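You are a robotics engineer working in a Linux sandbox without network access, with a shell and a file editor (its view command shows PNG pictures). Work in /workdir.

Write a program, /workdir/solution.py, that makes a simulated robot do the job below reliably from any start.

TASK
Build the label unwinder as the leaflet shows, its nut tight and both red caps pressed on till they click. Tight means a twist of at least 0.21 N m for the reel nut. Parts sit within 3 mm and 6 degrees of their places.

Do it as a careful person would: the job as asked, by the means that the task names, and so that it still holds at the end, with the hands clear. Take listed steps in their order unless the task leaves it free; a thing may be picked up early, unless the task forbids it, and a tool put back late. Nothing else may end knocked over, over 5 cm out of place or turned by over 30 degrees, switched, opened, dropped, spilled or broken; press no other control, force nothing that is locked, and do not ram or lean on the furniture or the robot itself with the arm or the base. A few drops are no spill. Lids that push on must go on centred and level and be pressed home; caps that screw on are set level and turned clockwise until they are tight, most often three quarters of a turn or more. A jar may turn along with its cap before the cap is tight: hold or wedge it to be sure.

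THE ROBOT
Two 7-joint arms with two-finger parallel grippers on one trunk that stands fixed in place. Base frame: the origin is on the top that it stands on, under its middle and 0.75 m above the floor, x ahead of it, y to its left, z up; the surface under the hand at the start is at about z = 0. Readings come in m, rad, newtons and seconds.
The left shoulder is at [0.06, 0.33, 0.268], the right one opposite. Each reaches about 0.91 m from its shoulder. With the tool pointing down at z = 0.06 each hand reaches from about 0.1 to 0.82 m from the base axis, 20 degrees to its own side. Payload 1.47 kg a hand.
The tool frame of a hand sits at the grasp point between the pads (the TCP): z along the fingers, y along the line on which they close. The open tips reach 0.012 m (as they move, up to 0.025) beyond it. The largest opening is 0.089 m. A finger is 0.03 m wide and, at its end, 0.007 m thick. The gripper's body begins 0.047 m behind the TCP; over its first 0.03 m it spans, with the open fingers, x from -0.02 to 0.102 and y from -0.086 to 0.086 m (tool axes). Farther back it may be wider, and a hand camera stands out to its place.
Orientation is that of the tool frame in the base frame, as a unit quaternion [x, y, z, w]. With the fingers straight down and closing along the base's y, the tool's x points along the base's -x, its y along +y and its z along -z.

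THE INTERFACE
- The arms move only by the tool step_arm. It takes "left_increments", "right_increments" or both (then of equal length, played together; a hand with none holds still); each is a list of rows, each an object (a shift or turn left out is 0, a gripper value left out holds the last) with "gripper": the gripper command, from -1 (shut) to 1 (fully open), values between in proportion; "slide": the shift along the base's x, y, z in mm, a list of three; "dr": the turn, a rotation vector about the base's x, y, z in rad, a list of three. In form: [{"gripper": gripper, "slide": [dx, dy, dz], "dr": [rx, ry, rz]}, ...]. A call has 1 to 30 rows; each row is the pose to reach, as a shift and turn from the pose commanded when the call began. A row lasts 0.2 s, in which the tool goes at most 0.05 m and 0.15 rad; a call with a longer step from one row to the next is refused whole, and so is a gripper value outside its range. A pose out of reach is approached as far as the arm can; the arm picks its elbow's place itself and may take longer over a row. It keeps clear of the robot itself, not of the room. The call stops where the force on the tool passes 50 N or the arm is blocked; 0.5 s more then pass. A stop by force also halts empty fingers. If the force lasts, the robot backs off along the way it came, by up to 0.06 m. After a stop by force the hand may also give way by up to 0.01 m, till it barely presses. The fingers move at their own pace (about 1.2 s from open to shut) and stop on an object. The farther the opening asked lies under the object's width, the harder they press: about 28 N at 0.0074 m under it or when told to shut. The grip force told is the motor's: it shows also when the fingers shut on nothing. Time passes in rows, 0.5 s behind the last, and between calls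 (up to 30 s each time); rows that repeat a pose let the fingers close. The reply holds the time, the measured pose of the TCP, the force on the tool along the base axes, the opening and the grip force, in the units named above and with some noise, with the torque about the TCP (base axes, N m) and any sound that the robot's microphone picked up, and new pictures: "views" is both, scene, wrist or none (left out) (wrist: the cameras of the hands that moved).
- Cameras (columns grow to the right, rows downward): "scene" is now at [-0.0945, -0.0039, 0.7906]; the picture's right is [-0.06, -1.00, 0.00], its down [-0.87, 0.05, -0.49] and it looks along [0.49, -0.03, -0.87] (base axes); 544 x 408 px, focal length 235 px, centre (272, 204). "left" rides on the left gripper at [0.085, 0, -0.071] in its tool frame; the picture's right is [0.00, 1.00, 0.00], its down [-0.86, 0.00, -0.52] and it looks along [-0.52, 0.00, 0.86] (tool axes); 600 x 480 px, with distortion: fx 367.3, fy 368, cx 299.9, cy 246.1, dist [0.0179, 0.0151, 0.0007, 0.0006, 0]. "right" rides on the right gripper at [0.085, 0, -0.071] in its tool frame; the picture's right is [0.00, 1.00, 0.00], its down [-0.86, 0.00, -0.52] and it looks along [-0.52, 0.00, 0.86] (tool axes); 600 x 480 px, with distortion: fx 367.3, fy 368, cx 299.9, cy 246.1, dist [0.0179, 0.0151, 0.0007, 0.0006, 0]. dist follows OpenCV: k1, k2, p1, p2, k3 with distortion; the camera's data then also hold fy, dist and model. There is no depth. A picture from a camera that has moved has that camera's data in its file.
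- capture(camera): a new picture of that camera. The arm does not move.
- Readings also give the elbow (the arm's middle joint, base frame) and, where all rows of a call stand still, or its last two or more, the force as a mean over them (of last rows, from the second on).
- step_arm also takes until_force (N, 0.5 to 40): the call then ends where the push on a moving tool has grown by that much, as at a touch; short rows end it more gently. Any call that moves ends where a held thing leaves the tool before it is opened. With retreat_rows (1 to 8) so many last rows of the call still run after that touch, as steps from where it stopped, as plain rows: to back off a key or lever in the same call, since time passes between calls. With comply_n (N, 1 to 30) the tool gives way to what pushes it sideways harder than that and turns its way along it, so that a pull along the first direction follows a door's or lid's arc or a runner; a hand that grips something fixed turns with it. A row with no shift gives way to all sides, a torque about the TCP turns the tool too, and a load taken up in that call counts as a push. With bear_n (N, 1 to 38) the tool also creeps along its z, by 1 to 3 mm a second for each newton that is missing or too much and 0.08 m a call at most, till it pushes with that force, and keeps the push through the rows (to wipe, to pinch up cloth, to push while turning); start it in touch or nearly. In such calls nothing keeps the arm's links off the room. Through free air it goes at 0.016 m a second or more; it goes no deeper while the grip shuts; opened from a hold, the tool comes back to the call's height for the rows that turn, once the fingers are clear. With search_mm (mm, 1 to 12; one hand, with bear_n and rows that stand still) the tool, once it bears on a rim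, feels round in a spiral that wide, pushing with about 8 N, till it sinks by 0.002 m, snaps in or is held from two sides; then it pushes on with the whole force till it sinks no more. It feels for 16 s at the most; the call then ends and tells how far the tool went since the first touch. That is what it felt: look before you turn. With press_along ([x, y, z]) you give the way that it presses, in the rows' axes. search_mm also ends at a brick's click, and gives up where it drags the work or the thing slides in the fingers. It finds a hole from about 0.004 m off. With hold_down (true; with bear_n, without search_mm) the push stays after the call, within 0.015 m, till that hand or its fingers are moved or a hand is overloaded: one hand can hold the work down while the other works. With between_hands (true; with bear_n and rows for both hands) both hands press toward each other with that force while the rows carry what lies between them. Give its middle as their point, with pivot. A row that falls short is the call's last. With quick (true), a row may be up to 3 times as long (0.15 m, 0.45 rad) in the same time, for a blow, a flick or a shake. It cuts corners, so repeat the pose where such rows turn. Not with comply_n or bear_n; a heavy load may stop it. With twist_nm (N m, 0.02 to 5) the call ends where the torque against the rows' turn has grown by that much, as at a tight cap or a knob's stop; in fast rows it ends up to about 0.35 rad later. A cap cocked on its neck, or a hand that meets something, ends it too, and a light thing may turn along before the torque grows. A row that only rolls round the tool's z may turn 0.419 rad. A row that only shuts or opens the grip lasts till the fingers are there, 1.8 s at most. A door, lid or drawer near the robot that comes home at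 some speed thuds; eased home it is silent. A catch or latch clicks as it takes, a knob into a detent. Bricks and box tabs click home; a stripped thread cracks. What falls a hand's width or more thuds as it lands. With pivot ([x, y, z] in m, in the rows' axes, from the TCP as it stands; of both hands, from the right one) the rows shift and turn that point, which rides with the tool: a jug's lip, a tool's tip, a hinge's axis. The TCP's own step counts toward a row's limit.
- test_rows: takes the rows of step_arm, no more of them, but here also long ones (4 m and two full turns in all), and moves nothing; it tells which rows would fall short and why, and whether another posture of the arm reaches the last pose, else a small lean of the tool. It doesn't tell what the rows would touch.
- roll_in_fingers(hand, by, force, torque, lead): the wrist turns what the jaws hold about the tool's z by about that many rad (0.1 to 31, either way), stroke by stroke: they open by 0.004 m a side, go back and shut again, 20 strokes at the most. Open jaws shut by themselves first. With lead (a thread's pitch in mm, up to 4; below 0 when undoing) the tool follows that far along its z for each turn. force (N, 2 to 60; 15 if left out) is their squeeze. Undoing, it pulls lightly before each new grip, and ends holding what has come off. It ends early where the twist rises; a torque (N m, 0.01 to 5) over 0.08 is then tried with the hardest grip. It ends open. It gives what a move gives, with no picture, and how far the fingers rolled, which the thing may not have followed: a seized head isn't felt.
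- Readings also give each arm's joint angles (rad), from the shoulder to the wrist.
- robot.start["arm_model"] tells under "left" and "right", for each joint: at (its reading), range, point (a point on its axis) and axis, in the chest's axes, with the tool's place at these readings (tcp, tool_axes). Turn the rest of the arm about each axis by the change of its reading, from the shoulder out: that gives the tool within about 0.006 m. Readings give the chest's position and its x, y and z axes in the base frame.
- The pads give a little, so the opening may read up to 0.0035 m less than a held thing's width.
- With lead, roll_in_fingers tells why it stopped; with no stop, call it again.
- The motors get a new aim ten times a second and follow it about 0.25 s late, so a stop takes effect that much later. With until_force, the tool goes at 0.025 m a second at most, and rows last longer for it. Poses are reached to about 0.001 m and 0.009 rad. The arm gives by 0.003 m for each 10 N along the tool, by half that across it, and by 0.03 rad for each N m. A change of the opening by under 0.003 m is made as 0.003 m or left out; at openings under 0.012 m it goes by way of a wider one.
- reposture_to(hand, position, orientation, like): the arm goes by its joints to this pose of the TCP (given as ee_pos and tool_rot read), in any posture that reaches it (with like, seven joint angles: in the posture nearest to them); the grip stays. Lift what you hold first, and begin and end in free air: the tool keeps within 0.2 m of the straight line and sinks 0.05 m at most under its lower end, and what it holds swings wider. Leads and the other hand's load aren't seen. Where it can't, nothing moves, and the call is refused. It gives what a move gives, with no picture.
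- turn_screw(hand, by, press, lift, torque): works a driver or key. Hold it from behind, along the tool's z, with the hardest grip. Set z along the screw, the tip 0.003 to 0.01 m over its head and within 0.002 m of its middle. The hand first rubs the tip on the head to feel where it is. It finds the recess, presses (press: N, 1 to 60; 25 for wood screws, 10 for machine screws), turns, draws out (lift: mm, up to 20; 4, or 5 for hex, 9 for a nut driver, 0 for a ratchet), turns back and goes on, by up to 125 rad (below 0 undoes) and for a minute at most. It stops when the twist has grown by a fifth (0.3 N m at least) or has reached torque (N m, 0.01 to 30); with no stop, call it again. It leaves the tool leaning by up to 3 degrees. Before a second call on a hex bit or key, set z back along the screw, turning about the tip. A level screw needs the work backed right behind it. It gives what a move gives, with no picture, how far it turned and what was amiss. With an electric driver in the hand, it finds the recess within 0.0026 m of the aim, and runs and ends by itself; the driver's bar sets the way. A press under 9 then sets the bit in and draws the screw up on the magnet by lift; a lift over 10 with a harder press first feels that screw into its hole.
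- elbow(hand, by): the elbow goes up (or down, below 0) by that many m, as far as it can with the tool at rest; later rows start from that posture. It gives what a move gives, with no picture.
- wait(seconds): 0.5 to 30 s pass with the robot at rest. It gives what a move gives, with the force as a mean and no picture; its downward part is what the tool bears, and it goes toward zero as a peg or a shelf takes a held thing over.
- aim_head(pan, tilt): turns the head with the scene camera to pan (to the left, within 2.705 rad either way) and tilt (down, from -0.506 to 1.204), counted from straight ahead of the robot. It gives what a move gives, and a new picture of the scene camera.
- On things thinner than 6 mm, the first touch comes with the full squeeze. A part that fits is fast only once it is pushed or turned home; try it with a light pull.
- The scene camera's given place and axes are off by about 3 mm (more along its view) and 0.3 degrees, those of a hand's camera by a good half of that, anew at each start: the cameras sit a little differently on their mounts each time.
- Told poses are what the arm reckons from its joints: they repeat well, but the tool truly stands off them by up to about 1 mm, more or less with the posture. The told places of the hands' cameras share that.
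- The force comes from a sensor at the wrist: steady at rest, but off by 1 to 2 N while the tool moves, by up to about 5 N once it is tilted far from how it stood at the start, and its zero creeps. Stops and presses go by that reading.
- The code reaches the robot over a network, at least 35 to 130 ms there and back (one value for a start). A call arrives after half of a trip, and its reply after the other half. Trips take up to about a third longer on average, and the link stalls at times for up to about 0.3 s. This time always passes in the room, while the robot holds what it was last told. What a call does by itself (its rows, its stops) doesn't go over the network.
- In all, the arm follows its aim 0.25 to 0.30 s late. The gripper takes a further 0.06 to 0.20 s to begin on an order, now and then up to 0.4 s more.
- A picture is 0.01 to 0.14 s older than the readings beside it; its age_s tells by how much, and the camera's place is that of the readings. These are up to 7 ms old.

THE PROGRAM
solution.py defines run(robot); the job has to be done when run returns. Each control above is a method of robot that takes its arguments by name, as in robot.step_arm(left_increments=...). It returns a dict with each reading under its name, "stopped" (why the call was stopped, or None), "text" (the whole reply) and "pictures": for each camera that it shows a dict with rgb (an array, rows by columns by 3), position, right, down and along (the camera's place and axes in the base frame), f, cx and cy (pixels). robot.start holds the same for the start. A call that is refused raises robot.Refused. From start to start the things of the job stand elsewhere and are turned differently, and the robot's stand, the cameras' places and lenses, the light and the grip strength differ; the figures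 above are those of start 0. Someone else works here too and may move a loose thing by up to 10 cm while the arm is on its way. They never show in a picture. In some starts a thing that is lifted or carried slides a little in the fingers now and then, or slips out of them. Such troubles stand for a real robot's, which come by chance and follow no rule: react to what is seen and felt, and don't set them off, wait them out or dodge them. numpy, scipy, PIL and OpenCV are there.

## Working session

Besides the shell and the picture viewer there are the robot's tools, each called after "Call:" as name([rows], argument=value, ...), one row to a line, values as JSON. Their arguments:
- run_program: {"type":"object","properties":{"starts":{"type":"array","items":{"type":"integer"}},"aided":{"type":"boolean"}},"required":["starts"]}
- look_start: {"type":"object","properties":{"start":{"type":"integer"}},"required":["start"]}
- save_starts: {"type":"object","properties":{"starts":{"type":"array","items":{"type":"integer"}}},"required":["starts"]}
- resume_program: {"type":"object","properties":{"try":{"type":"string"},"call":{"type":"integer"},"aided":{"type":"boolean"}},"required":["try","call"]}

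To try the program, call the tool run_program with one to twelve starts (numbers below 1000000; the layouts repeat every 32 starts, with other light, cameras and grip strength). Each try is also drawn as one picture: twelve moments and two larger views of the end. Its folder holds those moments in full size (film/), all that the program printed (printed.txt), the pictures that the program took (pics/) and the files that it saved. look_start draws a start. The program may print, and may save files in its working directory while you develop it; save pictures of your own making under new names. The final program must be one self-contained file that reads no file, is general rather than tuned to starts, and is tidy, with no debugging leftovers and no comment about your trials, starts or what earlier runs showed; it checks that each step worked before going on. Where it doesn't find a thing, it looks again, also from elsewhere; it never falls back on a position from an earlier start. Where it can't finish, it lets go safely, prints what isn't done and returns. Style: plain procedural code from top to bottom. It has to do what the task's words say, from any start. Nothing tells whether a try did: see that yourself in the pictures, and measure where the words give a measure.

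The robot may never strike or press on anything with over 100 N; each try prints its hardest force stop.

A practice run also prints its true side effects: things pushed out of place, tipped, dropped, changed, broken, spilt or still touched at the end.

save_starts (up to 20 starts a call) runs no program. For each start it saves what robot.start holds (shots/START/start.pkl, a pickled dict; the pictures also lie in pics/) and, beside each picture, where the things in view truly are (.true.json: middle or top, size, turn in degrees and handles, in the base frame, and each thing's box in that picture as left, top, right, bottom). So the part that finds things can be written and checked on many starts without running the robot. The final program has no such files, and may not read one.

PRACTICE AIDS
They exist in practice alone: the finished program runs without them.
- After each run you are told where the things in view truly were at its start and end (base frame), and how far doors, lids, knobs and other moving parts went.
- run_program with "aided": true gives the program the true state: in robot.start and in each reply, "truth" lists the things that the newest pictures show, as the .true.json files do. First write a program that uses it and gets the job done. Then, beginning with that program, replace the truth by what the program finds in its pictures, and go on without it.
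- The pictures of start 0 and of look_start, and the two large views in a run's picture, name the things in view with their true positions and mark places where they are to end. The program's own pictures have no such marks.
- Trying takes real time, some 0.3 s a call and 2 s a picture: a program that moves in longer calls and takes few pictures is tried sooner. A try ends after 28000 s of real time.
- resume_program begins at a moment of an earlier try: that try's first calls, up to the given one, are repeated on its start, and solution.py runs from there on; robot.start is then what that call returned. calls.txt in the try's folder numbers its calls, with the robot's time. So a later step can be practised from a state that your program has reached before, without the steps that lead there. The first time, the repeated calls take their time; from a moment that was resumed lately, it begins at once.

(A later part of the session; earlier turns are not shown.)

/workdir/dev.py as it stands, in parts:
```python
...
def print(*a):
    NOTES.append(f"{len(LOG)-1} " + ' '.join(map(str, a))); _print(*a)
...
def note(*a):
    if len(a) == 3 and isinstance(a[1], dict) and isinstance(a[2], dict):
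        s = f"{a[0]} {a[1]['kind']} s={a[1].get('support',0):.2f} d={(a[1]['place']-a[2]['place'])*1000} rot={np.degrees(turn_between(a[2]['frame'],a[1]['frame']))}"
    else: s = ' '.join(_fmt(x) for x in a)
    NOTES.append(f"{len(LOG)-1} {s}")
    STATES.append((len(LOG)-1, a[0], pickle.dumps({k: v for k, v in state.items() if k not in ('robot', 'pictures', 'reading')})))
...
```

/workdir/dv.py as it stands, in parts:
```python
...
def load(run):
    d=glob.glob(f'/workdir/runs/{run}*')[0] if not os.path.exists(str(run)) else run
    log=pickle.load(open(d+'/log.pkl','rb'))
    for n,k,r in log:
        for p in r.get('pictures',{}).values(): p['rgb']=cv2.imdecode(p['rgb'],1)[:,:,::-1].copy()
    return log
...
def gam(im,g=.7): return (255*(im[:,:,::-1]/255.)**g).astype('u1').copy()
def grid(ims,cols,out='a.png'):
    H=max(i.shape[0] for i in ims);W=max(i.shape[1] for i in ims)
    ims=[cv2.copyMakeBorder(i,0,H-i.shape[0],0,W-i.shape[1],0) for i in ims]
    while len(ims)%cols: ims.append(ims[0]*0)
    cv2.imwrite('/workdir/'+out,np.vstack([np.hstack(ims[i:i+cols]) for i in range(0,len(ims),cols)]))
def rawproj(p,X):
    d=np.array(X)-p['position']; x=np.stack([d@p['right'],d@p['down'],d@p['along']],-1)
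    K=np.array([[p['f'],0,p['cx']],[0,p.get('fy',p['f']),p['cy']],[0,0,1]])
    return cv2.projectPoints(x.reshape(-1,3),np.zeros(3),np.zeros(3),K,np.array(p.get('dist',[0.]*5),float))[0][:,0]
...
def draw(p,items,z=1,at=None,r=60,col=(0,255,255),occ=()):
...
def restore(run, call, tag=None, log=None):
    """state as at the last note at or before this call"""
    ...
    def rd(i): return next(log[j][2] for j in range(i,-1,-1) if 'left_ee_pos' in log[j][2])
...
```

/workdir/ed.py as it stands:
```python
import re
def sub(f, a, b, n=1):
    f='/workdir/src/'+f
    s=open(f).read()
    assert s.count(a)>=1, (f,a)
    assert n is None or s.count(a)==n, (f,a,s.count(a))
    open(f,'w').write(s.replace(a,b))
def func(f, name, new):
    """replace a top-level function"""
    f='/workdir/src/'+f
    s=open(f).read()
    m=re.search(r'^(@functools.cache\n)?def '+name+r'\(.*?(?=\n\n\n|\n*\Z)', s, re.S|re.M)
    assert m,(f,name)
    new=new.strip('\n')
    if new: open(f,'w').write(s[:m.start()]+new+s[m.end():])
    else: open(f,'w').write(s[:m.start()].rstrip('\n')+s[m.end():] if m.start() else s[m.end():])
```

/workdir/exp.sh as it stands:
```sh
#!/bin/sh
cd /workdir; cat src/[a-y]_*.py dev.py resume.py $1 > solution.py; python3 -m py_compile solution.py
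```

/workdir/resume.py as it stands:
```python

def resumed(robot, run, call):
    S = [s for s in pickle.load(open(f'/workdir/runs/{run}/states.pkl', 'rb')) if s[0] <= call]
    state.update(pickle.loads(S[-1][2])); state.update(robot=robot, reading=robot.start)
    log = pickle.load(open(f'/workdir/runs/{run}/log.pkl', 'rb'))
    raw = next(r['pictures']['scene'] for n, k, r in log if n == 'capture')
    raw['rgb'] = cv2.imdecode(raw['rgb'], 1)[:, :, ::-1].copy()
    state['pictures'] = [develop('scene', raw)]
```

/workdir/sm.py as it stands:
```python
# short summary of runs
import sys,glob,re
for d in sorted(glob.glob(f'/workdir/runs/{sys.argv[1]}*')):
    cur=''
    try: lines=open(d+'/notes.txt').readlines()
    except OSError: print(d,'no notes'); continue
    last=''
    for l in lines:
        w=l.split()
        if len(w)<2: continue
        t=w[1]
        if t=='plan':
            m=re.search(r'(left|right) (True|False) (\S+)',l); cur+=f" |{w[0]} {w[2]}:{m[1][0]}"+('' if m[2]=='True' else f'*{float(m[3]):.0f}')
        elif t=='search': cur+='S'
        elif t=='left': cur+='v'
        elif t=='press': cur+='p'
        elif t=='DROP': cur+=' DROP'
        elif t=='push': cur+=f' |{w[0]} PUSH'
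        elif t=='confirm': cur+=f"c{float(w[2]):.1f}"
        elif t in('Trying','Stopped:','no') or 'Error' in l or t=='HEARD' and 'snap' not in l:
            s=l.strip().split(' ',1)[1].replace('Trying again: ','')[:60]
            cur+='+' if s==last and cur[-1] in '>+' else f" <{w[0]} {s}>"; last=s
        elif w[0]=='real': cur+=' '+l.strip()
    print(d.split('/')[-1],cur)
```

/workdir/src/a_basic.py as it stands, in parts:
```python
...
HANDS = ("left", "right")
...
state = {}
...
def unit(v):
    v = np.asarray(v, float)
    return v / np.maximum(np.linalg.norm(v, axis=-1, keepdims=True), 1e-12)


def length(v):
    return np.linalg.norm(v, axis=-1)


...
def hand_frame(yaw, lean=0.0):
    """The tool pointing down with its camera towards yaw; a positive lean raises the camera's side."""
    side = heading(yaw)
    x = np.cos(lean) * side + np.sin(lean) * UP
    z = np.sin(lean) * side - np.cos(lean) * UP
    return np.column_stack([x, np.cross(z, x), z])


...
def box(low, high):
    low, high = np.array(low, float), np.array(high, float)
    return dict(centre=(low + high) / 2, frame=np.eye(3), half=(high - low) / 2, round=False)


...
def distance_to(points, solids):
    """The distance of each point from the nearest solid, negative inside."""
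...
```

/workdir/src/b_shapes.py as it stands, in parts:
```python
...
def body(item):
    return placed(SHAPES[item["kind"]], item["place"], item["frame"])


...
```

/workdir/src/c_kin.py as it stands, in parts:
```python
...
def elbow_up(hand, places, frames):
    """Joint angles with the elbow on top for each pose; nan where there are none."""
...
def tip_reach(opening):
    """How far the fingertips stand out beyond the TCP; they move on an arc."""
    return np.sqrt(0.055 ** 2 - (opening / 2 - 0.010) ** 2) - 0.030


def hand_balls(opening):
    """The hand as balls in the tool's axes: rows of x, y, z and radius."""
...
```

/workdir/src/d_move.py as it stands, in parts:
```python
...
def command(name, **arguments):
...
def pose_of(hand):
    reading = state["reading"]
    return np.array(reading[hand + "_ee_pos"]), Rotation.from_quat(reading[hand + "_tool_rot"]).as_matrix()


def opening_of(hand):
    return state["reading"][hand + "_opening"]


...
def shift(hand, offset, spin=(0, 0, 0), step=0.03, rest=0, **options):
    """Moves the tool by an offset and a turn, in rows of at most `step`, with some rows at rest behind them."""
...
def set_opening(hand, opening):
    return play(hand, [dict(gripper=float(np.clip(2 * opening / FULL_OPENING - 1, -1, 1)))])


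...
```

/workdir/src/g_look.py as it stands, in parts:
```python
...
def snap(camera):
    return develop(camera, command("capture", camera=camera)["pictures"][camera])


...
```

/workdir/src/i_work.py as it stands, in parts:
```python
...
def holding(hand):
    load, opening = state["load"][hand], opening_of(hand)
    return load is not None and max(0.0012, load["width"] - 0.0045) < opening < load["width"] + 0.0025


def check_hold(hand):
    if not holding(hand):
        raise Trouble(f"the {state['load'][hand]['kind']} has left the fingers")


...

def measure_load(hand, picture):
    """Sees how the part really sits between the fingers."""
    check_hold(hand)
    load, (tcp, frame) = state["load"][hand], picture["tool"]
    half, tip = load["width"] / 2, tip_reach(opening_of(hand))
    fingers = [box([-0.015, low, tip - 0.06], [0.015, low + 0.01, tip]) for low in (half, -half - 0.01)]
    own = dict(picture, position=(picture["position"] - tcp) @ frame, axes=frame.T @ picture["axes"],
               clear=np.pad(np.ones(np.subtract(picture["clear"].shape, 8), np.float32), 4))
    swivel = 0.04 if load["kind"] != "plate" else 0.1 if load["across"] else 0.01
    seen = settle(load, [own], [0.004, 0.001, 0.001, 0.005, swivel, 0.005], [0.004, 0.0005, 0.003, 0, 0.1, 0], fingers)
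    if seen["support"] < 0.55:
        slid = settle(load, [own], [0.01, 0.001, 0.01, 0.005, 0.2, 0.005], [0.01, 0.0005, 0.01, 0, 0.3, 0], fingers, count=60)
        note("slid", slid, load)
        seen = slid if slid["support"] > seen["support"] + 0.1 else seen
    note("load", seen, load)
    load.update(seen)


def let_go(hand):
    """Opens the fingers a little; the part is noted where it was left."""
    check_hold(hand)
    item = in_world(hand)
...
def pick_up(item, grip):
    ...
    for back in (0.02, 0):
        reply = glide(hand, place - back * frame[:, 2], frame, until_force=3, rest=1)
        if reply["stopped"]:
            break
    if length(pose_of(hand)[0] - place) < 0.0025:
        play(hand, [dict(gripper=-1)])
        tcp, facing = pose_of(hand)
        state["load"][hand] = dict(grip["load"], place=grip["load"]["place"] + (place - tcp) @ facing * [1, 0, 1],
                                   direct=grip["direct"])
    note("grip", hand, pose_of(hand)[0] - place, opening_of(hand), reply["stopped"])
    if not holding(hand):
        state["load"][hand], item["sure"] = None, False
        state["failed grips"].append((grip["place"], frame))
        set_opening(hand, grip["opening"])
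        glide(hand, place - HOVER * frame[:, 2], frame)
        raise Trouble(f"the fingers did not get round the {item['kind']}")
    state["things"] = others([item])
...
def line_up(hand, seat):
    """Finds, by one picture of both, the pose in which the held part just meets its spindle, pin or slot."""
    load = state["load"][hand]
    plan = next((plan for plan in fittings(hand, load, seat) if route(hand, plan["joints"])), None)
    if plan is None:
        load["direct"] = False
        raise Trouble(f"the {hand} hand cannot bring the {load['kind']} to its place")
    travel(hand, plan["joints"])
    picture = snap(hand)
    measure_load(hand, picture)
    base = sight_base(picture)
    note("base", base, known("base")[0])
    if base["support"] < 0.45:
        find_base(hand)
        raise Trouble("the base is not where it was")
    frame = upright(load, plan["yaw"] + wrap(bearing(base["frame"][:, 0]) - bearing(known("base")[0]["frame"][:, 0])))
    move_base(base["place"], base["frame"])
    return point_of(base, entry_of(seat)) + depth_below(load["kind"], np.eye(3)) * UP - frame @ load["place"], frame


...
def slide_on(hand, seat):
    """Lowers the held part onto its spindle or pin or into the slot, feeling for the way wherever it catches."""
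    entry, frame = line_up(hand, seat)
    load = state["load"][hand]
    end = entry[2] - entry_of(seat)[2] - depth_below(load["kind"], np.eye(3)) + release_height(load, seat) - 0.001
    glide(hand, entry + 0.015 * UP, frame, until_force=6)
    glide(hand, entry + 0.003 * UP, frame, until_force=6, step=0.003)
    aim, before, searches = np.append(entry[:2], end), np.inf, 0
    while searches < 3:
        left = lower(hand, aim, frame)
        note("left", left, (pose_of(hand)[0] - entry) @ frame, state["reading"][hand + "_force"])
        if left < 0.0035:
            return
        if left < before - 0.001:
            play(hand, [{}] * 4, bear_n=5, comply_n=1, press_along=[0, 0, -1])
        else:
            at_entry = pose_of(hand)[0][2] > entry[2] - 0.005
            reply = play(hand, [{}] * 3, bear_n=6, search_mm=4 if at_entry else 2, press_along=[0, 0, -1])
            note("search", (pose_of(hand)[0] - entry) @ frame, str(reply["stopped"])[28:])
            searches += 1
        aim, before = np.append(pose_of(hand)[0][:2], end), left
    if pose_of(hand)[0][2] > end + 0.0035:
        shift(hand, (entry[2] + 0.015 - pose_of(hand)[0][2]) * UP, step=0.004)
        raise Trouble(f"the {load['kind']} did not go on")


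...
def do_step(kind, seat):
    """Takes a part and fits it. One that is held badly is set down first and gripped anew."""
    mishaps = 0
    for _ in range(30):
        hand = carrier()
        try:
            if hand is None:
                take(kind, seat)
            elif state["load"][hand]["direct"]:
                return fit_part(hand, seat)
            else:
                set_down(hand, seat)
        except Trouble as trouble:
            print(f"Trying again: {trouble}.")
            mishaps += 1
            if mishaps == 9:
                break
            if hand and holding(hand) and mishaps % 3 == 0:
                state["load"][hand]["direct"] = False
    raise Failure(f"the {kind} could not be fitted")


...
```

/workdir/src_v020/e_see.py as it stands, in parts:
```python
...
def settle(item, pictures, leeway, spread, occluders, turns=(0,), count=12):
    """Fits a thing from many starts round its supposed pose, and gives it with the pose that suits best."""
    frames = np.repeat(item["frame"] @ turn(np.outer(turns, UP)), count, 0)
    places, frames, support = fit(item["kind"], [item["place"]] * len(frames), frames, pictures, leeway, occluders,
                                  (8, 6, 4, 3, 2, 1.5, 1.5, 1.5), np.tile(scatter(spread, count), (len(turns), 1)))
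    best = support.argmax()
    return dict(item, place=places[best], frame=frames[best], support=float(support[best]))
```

```bash
cd /workdir && export OMP_NUM_THREADS=1 OPENBLAS_NUM_THREADS=1 && python3 - <<'E'
from ed import *
func('i_work.py','measure_load','''
def measure_load(hand, picture):
    """Sees how the part really sits between the fingers; a plate that shows only its edge is left to the touch."""
    check_hold(hand)
    load, (tcp, frame) = state["load"][hand], picture["tool"]
    if load["kind"] == "plate" and not load["across"]:
        return
    half, tip = load["width"] / 2, tip_reach(opening_of(hand))
    fingers = [box([-0.015, low, tip - 0.06], [0.015, low + 0.01, tip]) for low in (half, -half - 0.01)]
    own = dict(picture, position=(picture["position"] - tcp) @ frame, axes=frame.T @ picture["axes"],
               clear=np.pad(np.ones(np.subtract(picture["clear"].shape, 8), np.float32), 4))
    leeway = [0.004, 0.001, 0.001, 0.005, 0.1 if load["across"] else 0.04, 0.005]
    seen = settle(load, [own], leeway, [0.004, 0.0005, 0.003, 0, 0.1, 0], fingers)
    if seen["support"] < 0.55:
        leeway = [0.01, 0.001, 0.01, 0.005, 0.2, 0.005]
        slid = settle(load, [own], leeway, [0.01, 0.0005, 0.01, 0, 0.3, 0], fingers, count=60)
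        note("slid", slid, load)
        seen = slid if slid["support"] > seen["support"] + 0.1 else seen
    note("load", seen, load)
    load.update(seen)
''')
sub('i_work.py','''    if pose_of(hand)[0][2] > end + 0.0035:
''','''    if pose_of(hand)[0][2] > end + (0.008 if load["kind"] == "plate" else 0.0035):
''')
sub('i_work.py','''                                   direct=grip["direct"])''','''                                   tries=2 if grip["direct"] else 0)''')
sub('i_work.py','''        load["direct"] = False
''','''        load["tries"] = 0
''')
sub('i_work.py','''            elif state["load"][hand]["direct"]:
''','''            elif state["load"][hand]["tries"] > 0:
                state["load"][hand]["tries"] -= 1
''')
sub('i_work.py','''            if hand and holding(hand) and mishaps % 3 == 0:
                state["load"][hand]["direct"] = False
''','')
E
python3 sm.py 021_start121; sed -n '/^8[0-9] /,/^15[0-9] /p' runs/021_start121/notes.txt | cut -c1-150 | head -50; echo ...; awk '$1>=238 && $1<=262 || $1>=318 && $1<=365' runs/021_start121/notes.txt | cut -c1-150
```

```text
021_start121  |35 bush:r*150 |53 bush:r <63 HEARD thud> <63 the right arm did not get through: stopped (right hand): the> |67 bush:rvvvSvc0.9 |90 disc:rvc0.8 |150 roll:rvc0.9 |171 disc:rvc0.7 |189 nut:rvvSvc0.8 |220 roller:rvc0.9 |239 roller:r*65 <247 the fingers did not get round the roller.> |251 roller:r*75 |275 roller:rvc0.8 |294 cap:rvvppc0.9 |321 cap:r*-65 <328 the fingers did not get round the cap.> |332 cap:r*-65 <340 the fingers did not get round the cap.> |344 cap:r*110 |364 cap:r*75 |385 cap:rvvSvppc0.9 |412 plate:rvvSvc0.8 real 2188s cpu 104s
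82 left 0.07439 [ 0.1 -0.2  0.2] [-0.6, -0.3, -0.6]
84 left 0.06049 [ 0.2  0.2 14.1] [-1.1, -0.3, 0.6]
86 left 0.06049 [-0.3  0.2 14.1] [-0.7, -0.3, -0.5]
87 search [-5.4  1.4 76.3] ): it sank and bears again, or is held from two sides; the commanded p
87 left -0.001807 [-5.4  1.4 76.3] [-0.5, 0.7, 0.4]
90 confirm 0.918 0.7988 [-0.3 -0.1  1.3] -54.23
90 plan disc [258.4  30.7  18.5] ax[-0.0, -0.0, 1.0] s=0.84 right True 0 [ 0.  0. 24.] 0.04 0.1232
93 hover disc s=0.76 d=[ 0.6 -0.9  0.3] rot=[ 0.1  0.1 -0. ]
96 grip right [ 0.4 -0.6  0.4] 0.0229 None
99 load disc s=0.77 d=[ 0.4  1.2 -1. ] rot=[ 0.  0. -0.]
101 load disc s=0.72 d=[ 0.  -0.2 -0.1] rot=[ 0.1 -0.1  0. ]
101 base base s=0.80 d=[ 0.2  0.1 -0.1] rot=[ 0.1  0.1 -0.1]
106 left 0.0001119 [-0.7 -0.  78.7] [-0.4, -0.4, 0.0]
109 confirm 0.8176 0.8018 [-0.5  0.   0.6] -54.25
113 ends roll 1.17 0
113 spot roll [109.4  76.3  30.9] ax[0.06, 0.0, 1.0] s=0.40
117 ends roll 1.458 0
117 spot roll [110.1  75.5  30.7] ax[0.03, 0.03, 1.0] s=0.41
121 ends roll 0 0
121 spot roll [ 387.4 -331.3   40.1] ax[0.46, -0.76, 0.47] s=0.23
125 ends roll 0 0
125 spot roll [ 537.5 -424.5   37. ] ax[-0.52, 0.85, 0.14] s=0.17
130 ends roll 0 0
130 spot roll [371.5 251.9  32. ] ax[0.92, 0.37, 0.11] s=0.14
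134 ends roll 4.943 0
134 spot roll [111.   78.6  33.8] ax[0.03, 0.04, 1.0] s=0.43
138 ends roll 3.96 0
138 inspect roll [111.1  75.9  29. ] ax[-0.0, 0.0, 1.0] s=0.52
146 find base base [ 333.  -166.9   -2.3] ax[-0.0, -0.0, 1.0] s=0.78 base [ 332.9 -163.8   -2.1] ax[-0.0, -0.0, 1.0] s=0.68 base [ 330.2 -164.8   -2.5
150 ends roll 5.564 0
...
239 confirm 0.9305 0.813 [-0.5  0.3  1.7] -53.73
239 plan roller [ 594.6 -452.6   10.3] ax[0.5, -0.87, 0.0] s=0.77 right False 65 [-12.7   0.   29.9] 0.036 4.8
243 hover roller s=0.79 d=[ 0.7  0.8 -0.4] rot=[ 0.2  0.1 -0.2]
245 grip right [-1.   1.5  4.6] 0.0357 stopped in row 2 (right hand): the force on the tool changed by as muc
247 Trying again: the fingers did not get round the roller.
251 inspect roller [ 595.1 -452.2    9.9] ax[-0.49, 0.87, 0.01] s=0.69
251 plan roller [ 595.1 -452.2    9.9] ax[-0.49, 0.87, 0.01] s=0.69 right False 75 [ 0.  0. 22.] 0.036 5.961
254 hover roller s=0.79 d=[ 0.3  0.4 -0. ] rot=[-0.2 -0.1  0.1]
257 grip right [-0.4 -0.1  0.5] 0.0183 None
260 load roller s=0.63 d=[-0.6  1.  -0.2] rot=[ 0.  -0.5  0. ]
260 set down [143.1 113.4  41.7] 75.49 0 2.342
318 HEARD snap
318 press 26 [ 347.7 -227.8  111.7] [-9.84, -3.7, 24.71]
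321 confirm 0.921 0.7261 [ 0.1 -0.4 -0.2] -53.65
321 plan cap [ 403.3 -303.6    8.7] ax[-0.46, 0.89, 0.03] s=0.77 right False -65 [-0.9  0.  23.5] 0.032 8.266
324 hover cap s=0.76 d=[-1.  0. -0.] rot=[0.2 0.1 0.4]
324 ends cap 0 0
326 grip right [-1.3  0.6  3.5] 0.0319 stopped in row 2 (right hand): the force on the tool changed by as muc
328 Trying again: the fingers did not get round the cap.
332 ends cap 9.344 -3.333
332 inspect cap [ 403.  -303.5    8.6] ax[-0.46, 0.89, 0.03] s=0.78
332 plan cap [ 403.  -303.5    8.6] ax[-0.46, 0.89, 0.03] s=0.78 right False -65 [-0.9  0.  23.5] 0.032 9.964
336 hover cap s=0.77 d=[-0.8 -0.2 -0. ] rot=[0.2 0.1 0.7]
336 ends cap 0 0
338 grip right [-0.5  1.5  3.6] 0.0319 stopped in row 2 (right hand): the force on the tool changed by as muc
340 Trying again: the fingers did not get round the cap.
344 ends cap 8.263 -2.916
344 inspect cap [ 403.  -303.5    8.7] ax[-0.46, 0.89, 0.03] s=0.79
344 plan cap [ 403.  -303.5    8.7] ax[-0.46, 0.89, 0.03] s=0.79 right False 110 [-10.1   0.   20.3] 0.032 10.44
347 hover cap s=0.73 d=[1.1 0.  0. ] rot=[0.1 0.  0.4]
347 ends cap 0 -0.288
350 grip right [ 0.2  0.2 -0.3] 0.0159 None
353 load cap s=0.79 d=[-0.7  1.3  0.1] rot=[ 0.   0.6 -0. ]
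353 set down [221.6  23.7  38.6] 19.45 0 6.261
364 ends cap 3.158 -3.532
364 inspect cap [225.2  23.5  16.7] ax[-1.0, 0.02, 0.03] s=0.88
364 plan cap [225.2  23.5  16.7] ax[-1.0, 0.02, 0.03] s=0.88 right False 75 [-3.   0.  21.7] 0.032 6.698
```

```bash
cd /workdir && export OMP_NUM_THREADS=1 OPENBLAS_NUM_THREADS=1 && cat > v1.py <<'E'
from dv import *
log,pic=restore('021_start121',245)
for c in (244,245,325,326,338):
    n,k,r=log[c]; print(c,n,{a:b for a,b in k.items() if 'incr' not in a},np.round(k['right_increments'][-1]['slide'],1),r['right_ee_pos'],r['right_force'],r['right_moment'],r['stopped'])
ims=[]
for c,h in ((245,243),(326,324),(338,336)):
    log,pic=restore('021_start121',h,None,log); 
    r=log[c][2]; tcp=np.array(r['right_ee_pos']); fr=Rotation.from_quat(r['right_tool_rot']).as_matrix()
    b=hand_balls(r['right_opening']); P=tcp+b[:,:3]@fr.T
    for t in state['things']:
        d=distance_to(P,body(t))-b[:,3]
        if d.min()<0.012: print(c,t['kind'],t['place'],d.min(),b[d.argmin()])
    print('table',(P[:,2]-b[:,3]).min(), fr.round(2).tolist())
    p=pic(h); ims.append(draw(p,[t for t in state['things'] if length(t['place']-tcp)<.2]))
grid(ims,3)
E
python3 v1.py
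```

```text
244 step_arm {'until_force': 3} [  8.9 -14.4 -36.5] [0.5789, -0.4244, 0.0497] [-0.7, 0.2, -0.1] [-0.03, -0.09, 0.05] None
245 step_arm {'until_force': 3} [  4.3  -6.4 -17.7] [0.5822, -0.4293, 0.0366] [-1.0, -0.2, 0.8] [0.05, -0.09, 0.07] stopped in row 2 (right hand): the force on the tool changed by as much as was asked; the commanded pose now lies on the row's line, as far along as the tool got
325 step_arm {'until_force': 3} [  6.6 -14.3 -37.4] [0.3951, -0.2889, 0.0484] [-0.1, -1.1, -0.2] [0.14, -0.03, 0.06] None
326 step_arm {'until_force': 3} [  3.2  -7.1 -17.7] [0.397, -0.2954, 0.0342] [-0.7, -1.9, 1.6] [0.27, 0.02, 0.14] stopped in row 2 (right hand): the force on the tool changed by as much as was asked; the commanded pose now lies on the row's line, as far along as the tool got
338 step_arm {'until_force': 3} [  3.7  -7.7 -18.5] [0.3978, -0.2947, 0.0342] [-0.5, -1.7, 1.6] [0.25, 0.03, 0.12] stopped in row 2 (right hand): the force on the tool changed by as much as was asked; the commanded pose now lies on the row's line, as far along as the tool got
245 guide board [ 0.4597 -0.3845 -0.    ] 0.007930371272016581 [ 0.0115 -0.0214  0.0209  0.0035]
245 plate [ 0.5252 -0.4145  0.038 ] 0.0077694072308068275 [ 0.     -0.0412 -0.0475  0.015 ]
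245 roller [ 0.5946 -0.4526  0.0103] 0.007236705077760076 [ 0.0115 -0.0214  0.0209  0.0035]
table 0.008386438398209437 [[-0.45, 0.87, 0.21], [0.78, 0.5, -0.37], [-0.43, -0.0, -0.91]]
326 guide board [ 0.4597 -0.3845 -0.    ] 0.006314116824604626 [ 0.0058 -0.0194  0.0212  0.0035]
326 cap [ 0.4033 -0.3036  0.0087] 0.006708066009276306 [-0.0057 -0.0194  0.0212  0.0035]
table 0.005813433612305207 [[0.42, -0.89, 0.19], [-0.82, -0.46, -0.35], [0.39, -0.01, -0.92]]
338 guide board [ 0.4597 -0.3845 -0.    ] 0.006293313549056165 [ 0.0058 -0.0194  0.0212  0.0035]
338 cap [ 0.403  -0.3035  0.0086] 0.0077455877408634955 [-0.0057 -0.0194  0.0212  0.0035]
table 0.005872940019838746 [[0.43, -0.88, 0.18], [-0.81, -0.47, -0.35], [0.39, 0.0, -0.92]]
```

View /workdir/a.png

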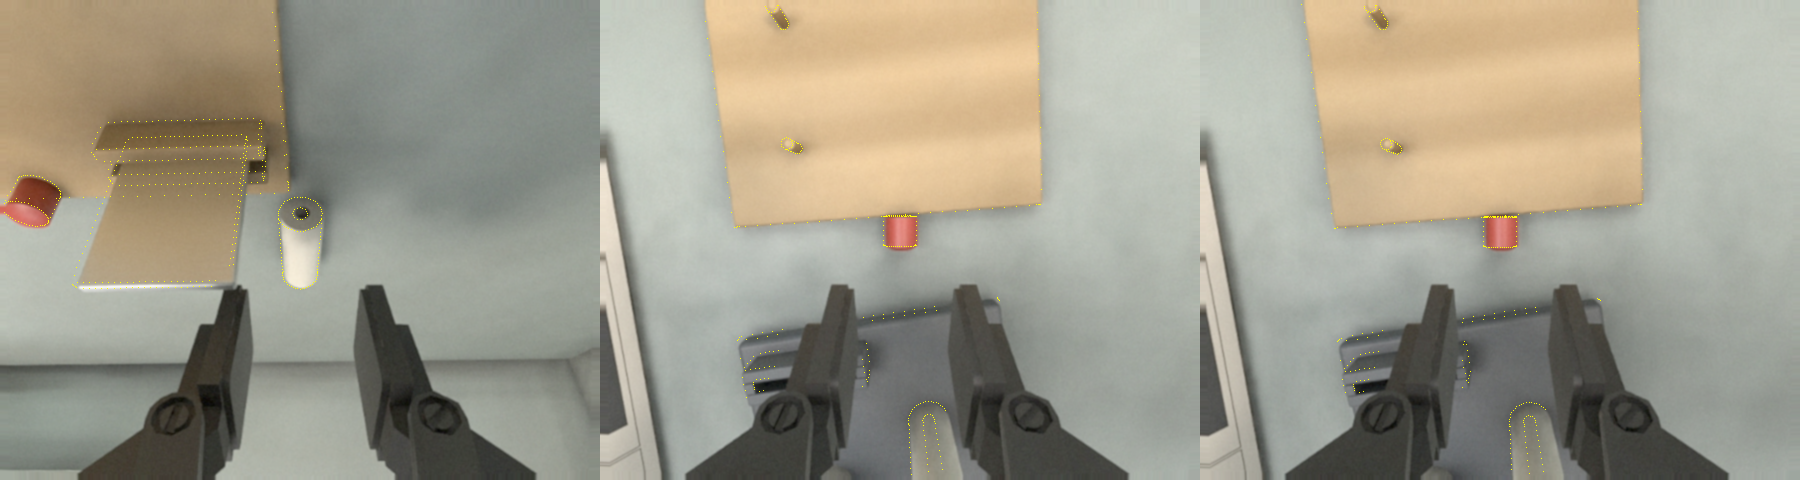

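```bash
cd /workdir && cat > e5.py <<'E'
def _run(robot):
    resumed(robot, '021_start121', 326)
    hand='right'
    def rep(t):
        r=command('wait',seconds=1); print(t, np.array(r['right_ee_pos'])*1000, r.get('right_mean force'), r['right_moment'], r['right_joint angles'])
    rep('at stop'); snap('right'); snap('scene')
    z=pose_of(hand)[1][:,2]
    for d in (-0.003,-0.003,0.003,0.003,0.001,0.001,0.001):
        shift(hand,d*z); rep(str(d))
    snap('right')
    shift(hand,-0.05*z); rep('back')
E
./exp.sh e5.py; ls runs/021_start121 | head -20
```

```text
calls.txt
film
film.png
log.pkl
notes.txt
pics
printed.txt
solution.py
states.pkl
```

Call:
resume_program(try="021_start121", call=326)

```text
start 121: the program ran to its end; ended at 810 s after 20 calls; force stops 0; side effects: none; picture: runs/023_start121/film.png
truly, at the start (base frame, m): unwinder base middle [0.332, -0.166, 0.054], turned -54.0 degrees; reel disc middle [0.192, 0.131, 0.019], turned -56.0 degrees; reel disc middle [0.259, 0.031, 0.019], turned -56.0 degrees; pickup label roll middle [0.111, 0.076, 0.029], turned -56.0 degrees; brass bush middle [0.136, -0.034, 0.013], turned -115.0 degrees; guide roller middle [0.596, -0.453, 0.009], turned -150.0 degrees; guide roller middle [0.357, -0.357, 0.036], turned 41.0 degrees; peel plate middle [0.527, -0.415, 0.038], turned -58.0 degrees; reel nut middle [0.479, -0.402, 0.016], turned -165.0 degrees; pin cap middle [0.404, -0.304, 0.008], turned -153.0 degrees; pin cap middle [0.479, -0.472, 0.016], turned -169.0 degrees; unwinder leaflet middle [0.525, -0.053, 0.133], turned -58.0 degrees; right window handle middle [0.588, 0.166, 0.527], turned to 0.0 degrees (shut 0.0, open 90.0); guide board middle [0.461, -0.385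, 0.012], turned -58.0 degrees; reel board middle [0.193, 0.059, 0.004], turned -56.0 degrees
truly, at the end (base frame, m): unwinder base middle [0.33, -0.166, 0.054], turned -53.0 degrees; reel disc middle [0.301, -0.125, 0.083], turned -100.0 degrees; reel disc middle [0.3, -0.125, 0.038], turned -77.0 degrees; guide roller middle [0.376, -0.175, 0.044], turned 114.0 degrees; guide roller middle [0.348, -0.227, 0.044], turned 29.0 degrees; reel nut middle [0.3, -0.125, 0.102], turned -119.0 degrees; pin cap middle [0.404, -0.304, 0.008], turned -153.0 degrees; guide board middle [0.461, -0.385, 0.012], turned -58.0 degrees; unwinder leaflet middle [0.525, -0.053, 0.133], turned -58.0 degrees; reel board middle [0.193, 0.059, 0.004], turned -56.0 degrees; right window handle middle [0.588, 0.166, 0.527], turned to 0.0 degrees (shut 0.0, open 90.0)
truly, parts that move: right window handle turns from 0 (shut) to 90 (open) degrees: 0 at the start, 0 to 0 on the way, 0 at the end
at stop [ 396.9 -295.3   34.3] [-0.18, -1.01, 1.04] [0.18, 0.01, 0.06] [0.208, 0.0, 0.01, 2.731, -0.953, 0.485, 2.182]
-0.003 [ 396.2 -294.1   37.5] [-0.43, -0.53, -0.18] [0.11, -0.07, 0.06] [0.211, -0.012, 0.016, 2.733, -0.941, 0.496, 2.176]
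-0.003 [ 395.6 -292.8   39.8] [-0.24, -0.52, -0.25] [0.03, -0.07, 0.04] [0.215, -0.024, 0.019, 2.737, -0.927, 0.503, 2.166]
0.003 [ 396.2 -294.1   37.8] [-0.37, -0.49, -0.05] [0.05, -0.06, 0.05] [0.211, -0.014, 0.016, 2.733, -0.939, 0.497, 2.175]
0.003 [ 396.9 -295.3   34.6] [-0.56, -0.6, 0.66] [0.13, -0.04, 0.07] [0.208, -0.002, 0.012, 2.731, -0.956, 0.487, 2.185]
0.001 [ 396.9 -295.1   34.2] [-1.02, -0.61, 2.61] [0.26, 0.07, 0.09] [0.206, 0.0, 0.012, 2.731, -0.953, 0.483, 2.18]
0.001 [ 397.3 -295.2   34.1] [-2.22, 1.03, 3.74] [0.26, 0.06, 0.09] [0.204, 0.0, 0.01, 2.731, -0.955, 0.482, 2.18]
0.001 [ 397.6 -294.8   33.7] [-3.78, 0.81, 6.59] [0.45, 0.07, 0.2] [0.202, 0.002, 0.009, 2.731, -0.955, 0.471, 2.175]
back [ 388.1 -278.3   77.3] [-0.21, -0.74, -0.28] [0.09, -0.05, 0.06] [0.269, -0.173, 0.056, 2.756, -0.726, 0.618, 2.028]
```

```bash
cd /workdir && export OMP_NUM_THREADS=1 OPENBLAS_NUM_THREADS=1 && cat > v2.py <<'E'
from dv import *
import re
for d in sorted(glob.glob('runs/02[01]_*')+glob.glob('runs/018_*')):
    try: L=open(d+'/notes.txt').readlines(); log=pickle.load(open(d+'/log.pkl','rb'))
    except: continue
    for l in L:
        if ' set down ' in l:
            c=int(l.split()[0]); i=next(i for i in range(c+1,len(log)) if log[i][1].get('until_force')==2)
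            r=log[i][2]; h='left' if 'left_increments' in log[i][1] else 'right'
            print(d[5:],l.strip(),'|',r[h+'_ee_pos'][2],r[h+'_opening'],r[h+'_force'],r[h+'_moment'],bool(r['stopped']),bool(log[i-1][2]['stopped']))
E
python3 v2.py; ls runs/023_start121/film | tail -4
```

```text
018_start17 232 set down [ 275.9 -274.8   39.4] -20 0 5.408 | 0.0396 0.0156 [-0.1, 0.4, 1.3] [-0.02, -0.09, -0.02] True False
018_start17 253 set down [ 114.8 -133.    26.6] 65.89 0 1.57 | 0.0256 0.0159 [-0.2, 0.2, -0.1] [-0.03, -0.02, 0.0] False False
018_start2 186 set down [ 375.5 -328.    32.7] 55 0 0.8359 | 0.0333 0.0184 [1.1, -0.1, 0.8] [0.07, 0.08, -0.11] True False
018_start2 239 set down [ 425.5 -228.    36.8] 65.86 0 1.403 | 0.0367 0.0184 [1.0, -0.2, 0.9] [0.09, 0.04, -0.09] True False
018_start2 341 set down [ 349.8 -299.4   60.9] 0.1544 0 0.2951 | 0.0611 0.0039 [0.8, -0.4, 0.6] [0.06, 0.13, 0.02] True False
018_start3 38 set down [ 100.1 -125.1   29.1] 10 0 0.2828 | 0.029 0.0315 [-0.7, 0.2, 0.4] [0.03, -0.05, 0.0] True False
018_start4 133 set down [ 230.2 -196.    30.3] -30 0 0.4271 | 0.0297 0.026 [0.2, 0.4, 0.2] [-0.07, 0.04, 0.02] True False
020_start45 77 set down [ 110.8 -157.3   27.3] 60 0 1.402 | 0.0261 0.0297 [0.0, -0.3, -1.1] [0.05, 0.04, -0.04] False False
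020_start63 126 set down [150.3 101.6  39.5] -20 0 0.232 | 0.0401 0.024 [0.0, -0.6, 0.7] [0.07, 0.02, -0.01] True False
020_start63 177 set down [ 255.8 -347.    32.4] 40 0 0.5354 | 0.0312 0.0276 [-0.4, 0.2, -0.3] [-0.04, -0.02, 0.04] False False
021_start100 133 set down [326.2 190.7  38.5] -25 0 0.5576 | 0.0379 0.0255 [0.0, -0.1, -0.4] [0.04, -0.02, 0.0] False False
021_start101 126 set down [185.7 118.3  35.7] 55 5.703e-05 1.678 | 0.035 0.026 [-0.1, -0.1, 0.4] [-0.07, 0.07, 0.05] True False
021_start101 304 set down [203.6  66.8  61.8] 9.104 0 0.2366 | 0.0672 0.004 [-0.1, 0.1, 0.0] [-0.03, 0.0, -0.01] True False
021_start104 38 set down [133.1 -71.2  30.2] -20 0 0.4014 | 0.0304 0.0297 [-0.2, -0.1, 0.5] [-0.01, -0.01, 0.01] True False
021_start108 170 set down [330.8 264.7  44.6] 69.82 0 1.436 | 0.0465 0.0185 [-0.1, -0.2, 0.9] [0.04, -0.01, 0.0] True False
021_start108 191 set down [336.4 168.5  46.1] 64.84 0 1.07 | 0.0465 0.0185 [-0.1, -0.2, 0.9] [0.04, -0.01, 0.0] True False
021_start121 44 set down [320.5 205.6  30.9] -15 0 0.5183 | 0.0311 0.0296 [-0.2, 0.0, 0.6] [-0.02, -0.01, 0.0] True False
021_start121 260 set down [143.1 113.4  41.7] 75.49 0 2.342 | 0.0414 0.0183 [-1.1, 0.0, 0.0] [0.01, -0.04, -0.07] True False
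021_start121 353 set down [221.6  23.7  38.6] 19.45 0 6.261 | 0.039 0.0159 [-0.6, -0.6, 0.0] [0.07, -0.08, 0.0] True False
021_start121 373 set down [213.   66.6  35.7] 55 0.001099 2.023 | 0.0346 0.0157 [-1.0, -0.1, 0.0] [0.07, 0.02, -0.05] True False
021_start122 30 set down [ 125.3 -124.7   30.5] -20 0 0.3788 | 0.0309 0.0312 [-0.3, -0.4, -0.1] [0.01, -0.04, -0.01] True False
021_start122 165 set down [210.4  24.5  37.8] -40 0 0.5489 | 0.039 0.0258 [-0.7, -0.6, 0.2] [0.03, -0.08, -0.05] True False
021_start122 241 set down [119.6 138.8  31.6] 75.11 0 2.188 | 0.0399 0.0182 [-0.2, -0.8, 0.9] [-0.08, -0.13, -0.12] True False
021_start122 318 set down [189.4  91.4  34. ] 65 0 1.311 | 0.0332 0.016 [-0.2, -0.7, 0.6] [-0.01, -0.07, -0.12] False False
021_start124 178 set down [322.1  -0.3  45.9] 54.57 0 0.7598 | 0.0459 0.0184 [1.2, 0.8, 0.7] [-0.06, 0.01, 0.12] False False
021_start124 224 set down [328.8  -2.1  40. ] 20 0 0.1845 | 0.04 0.0156 [-0.2, 0.1, -0.1] [-0.01, -0.04, 0.01] False False
021_start124 267 set down [317.8  12.6  37.3] -15 0.000331 0.8869 | 0.0392 0.0156 [-0.4, 0.6, -0.7] [-0.1, -0.09, 0.02] True False
021_start125 79 set down [249.8   0.4  52.3] 0.01666 0 0.1265 | 0.053 0.0561 [-0.2, 0.4, 0.6] [0.0, 0.01, 0.01] True False
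021_start125 117 set down [200.1  21.2  39.8] -20 0 0.2437 | 0.0402 0.024 [0.1, 0.3, 0.5] [-0.06, 0.01, 0.03] True False
021_start98 137 set down [244.2 139.2  46.6] 54.6 0 0.8744 | 0.047 0.0184 [0.1, 0.0, 1.0] [-0.01, -0.01, -0.03] True False
021_start98 177 set down [160.6  69.7  59.9] -54.52 0 0.9054 | 0.0606 0.0184 [0.4, 0.0, 0.7] [-0.01, 0.01, -0.05] True False
08_353s.png
09_487s.png
10_690s.png
11_810s.png
```

View /workdir/runs/023_start121/film.png

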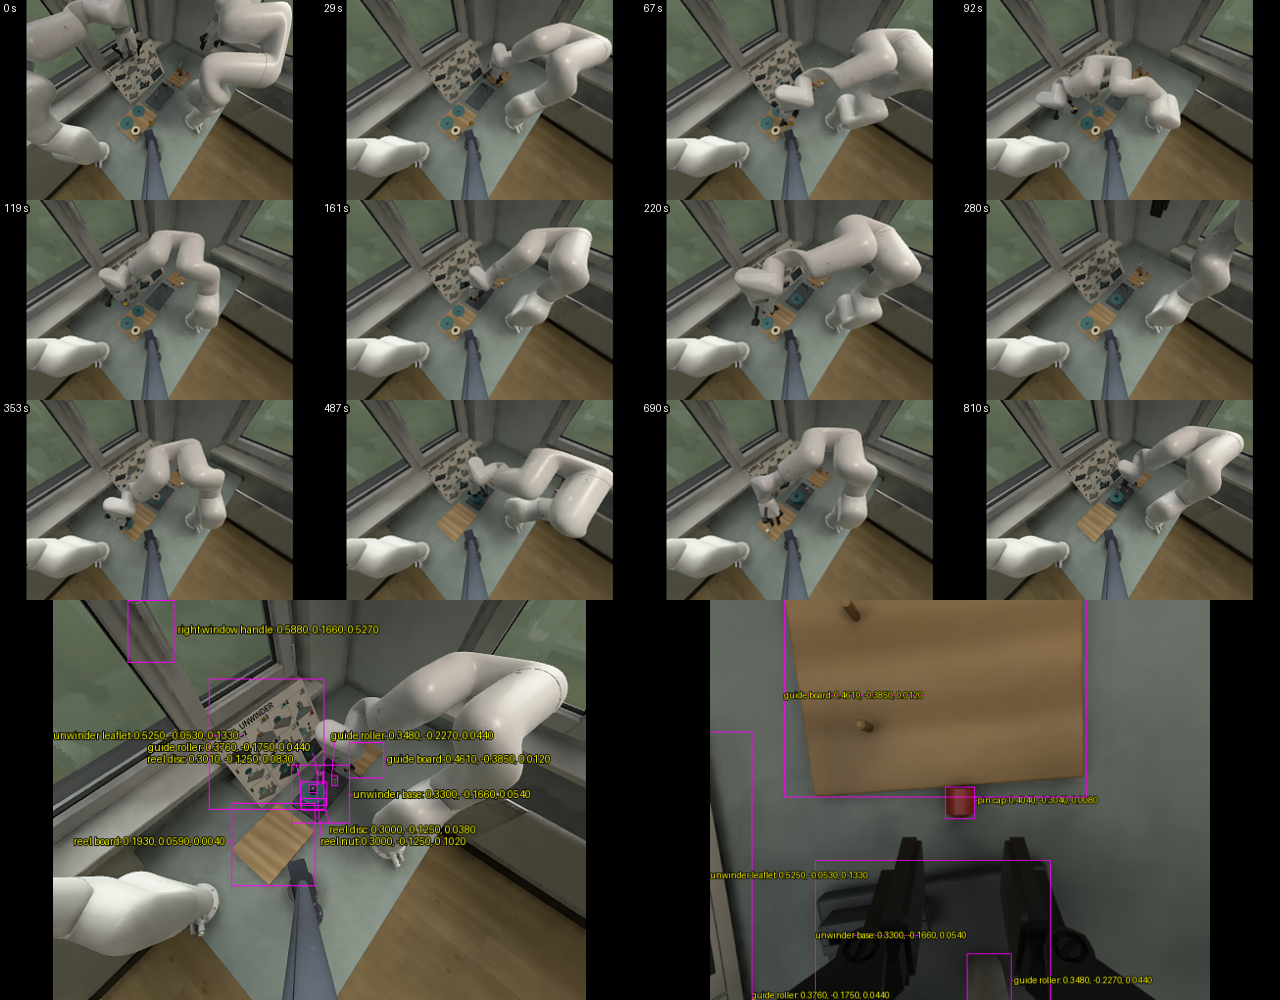

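```bash
cd /workdir && cat > e6.py <<'E'
def _run(robot):
    state.update({"robot": robot, "reading": robot.start, "arm_model": robot.start["arm_model"],
                  "chest": np.array(robot.start["chest position"]), "things": [], "load": dict.fromkeys(HANDS),
                  "mount": {}, "table colour": {}, "active": "right", "failed grips": [], "last seen": {}, "clicked": False})
    def go(hand, place, frame):
        q=elbow_up(hand, np.array(place), frame)[0]; print(q)
        command("reposture_to", hand=hand, position=list(place), orientation=Rotation.from_matrix(frame).as_quat().tolist(), like=q.tolist())
    go('right',[0.33,-0.2,0.25],hand_frame(np.pi))
    set_opening('right',0.032)
    go('left',[0.33,0.06,0.30],hand_frame(np.pi/2,-0.9))
    for yaw in (np.pi, np.pi*0.75, np.pi/2, 1.5*np.pi):
        go('right',[0.33,-0.2,0.2],hand_frame(yaw))
        command('capture',camera='left')
E
./exp.sh e6.py
```

```text
(no output)
```

Call:
run_program(starts=[0], aided=true)

```text
start 0: the program ran to its end; ended at 17 s after 11 calls; force stops 0; side effects: none; picture: runs/024_start0/film.png
truly, at the start (base frame, m): unwinder base middle [0.323, -0.102, 0.054], turned -4.0 degrees; reel disc middle [0.38, 0.26, 0.019], turned -77.0 degrees; reel disc middle [0.407, 0.143, 0.019], turned -77.0 degrees; pickup label roll middle [0.284, 0.238, 0.029], turned -77.0 degrees; brass bush middle [0.295, 0.31, 0.011], turned 78.0 degrees; guide roller middle [0.437, -0.217, 0.036], turned 65.0 degrees; guide roller middle [0.494, -0.427, 0.009], turned 177.0 degrees; peel plate middle [0.464, -0.363, 0.038], turned -83.0 degrees; reel nut middle [0.405, -0.27, 0.016], turned 76.0 degrees; pin cap middle [0.478, -0.219, 0.016],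 turned 37.0 degrees; pin cap middle [0.401, -0.228, 0.016], turned -174.0 degrees; reel board middle [0.355, 0.192, 0.004], turned -77.0 degrees; unwinder leaflet middle [0.618, -0.028, 0.133], turned -81.0 degrees; guide board middle [0.417, -0.308, 0.012], turned -83.0 degrees
truly, at the end (base frame, m): unwinder base middle [0.323, -0.102, 0.054], turned -4.0 degrees; reel disc middle [0.38, 0.26, 0.019], turned -77.0 degrees; reel disc middle [0.407, 0.143, 0.019], turned -77.0 degrees; pickup label roll middle [0.284, 0.238, 0.029], turned -77.0 degrees; brass bush middle [0.295, 0.31, 0.011], turned 78.0 degrees; guide roller middle [0.437, -0.217, 0.036], turned 65.0 degrees; guide roller middle [0.494, -0.427, 0.009], turned 177.0 degrees; peel plate middle [0.464, -0.363, 0.038], turned -83.0 degrees; reel nut middle [0.405, -0.27, 0.016], turned 76.0 degrees; pin cap middle [0.478, -0.219, 0.016], turned 37.0 degrees; pin cap middle [0.401, -0.228, 0.016], turned -174.0 degrees; guide board middle [0.417, -0.308, 0.012], turned -83.0 degrees; reel board middle [0.355, 0.192, 0.004], turned -77.0 degrees; unwinder leaflet middle [0.618, -0.028, 0.133], turned -81.0 degrees
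[ 0.4 -0.6  0.   2.5 -0.   1.2 -2.7]
[ 0.4 -0.6  0.   2.6  1.   1.   1.4]
[ 0.4 -0.6  0.   2.6 -0.   1.1 -2.7]
[ 0.4 -0.6  0.   2.6 -0.   1.1 -1.9]
[ 0.4 -0.6  0.   2.6 -0.   1.1 -1.1]
[ 0.4 -0.6  0.   2.6 -0.   1.1  2. ]
```

```bash
cd /workdir && export OMP_NUM_THREADS=1 OPENBLAS_NUM_THREADS=1 && cat > v3.py <<'E'
from dv import *
log=load('024_start0'); ims=[]
for i,(n,k,r) in enumerate(log):
    if n=='capture':
        p=r['pictures']['left']; rd=log[i-1][2]; tcp=np.array(rd['right_ee_pos']); fr=Rotation.from_quat(rd['right_tool_rot']).as_matrix()
        im=cv2.resize(gam(p['rgb'],.6),None,fx=2,fy=2,interpolation=cv2.INTER_CUBIC); b=hand_balls(rd['right_opening']); P=tcp+b[:,:3]@fr.T
        m=np.zeros(im.shape[:2],'u1'); S=np.random.default_rng(0).normal(size=(300,3)); S=unit(S)
        for c,rr in zip(P,b[:,3]): cv2.fillConvexPoly(m,cv2.convexHull((rawproj(p,c+rr*S)*2+.5).round().astype('i4')),255)
        cv2.drawContours(im,cv2.findContours(m,cv2.RETR_LIST,cv2.CHAIN_APPROX_NONE)[0],-1,(0,255,255),1)
        ims.append(im[:700,250:950])
grid(ims,2)
E
python3 v3.py
```

```text
(no output)
```

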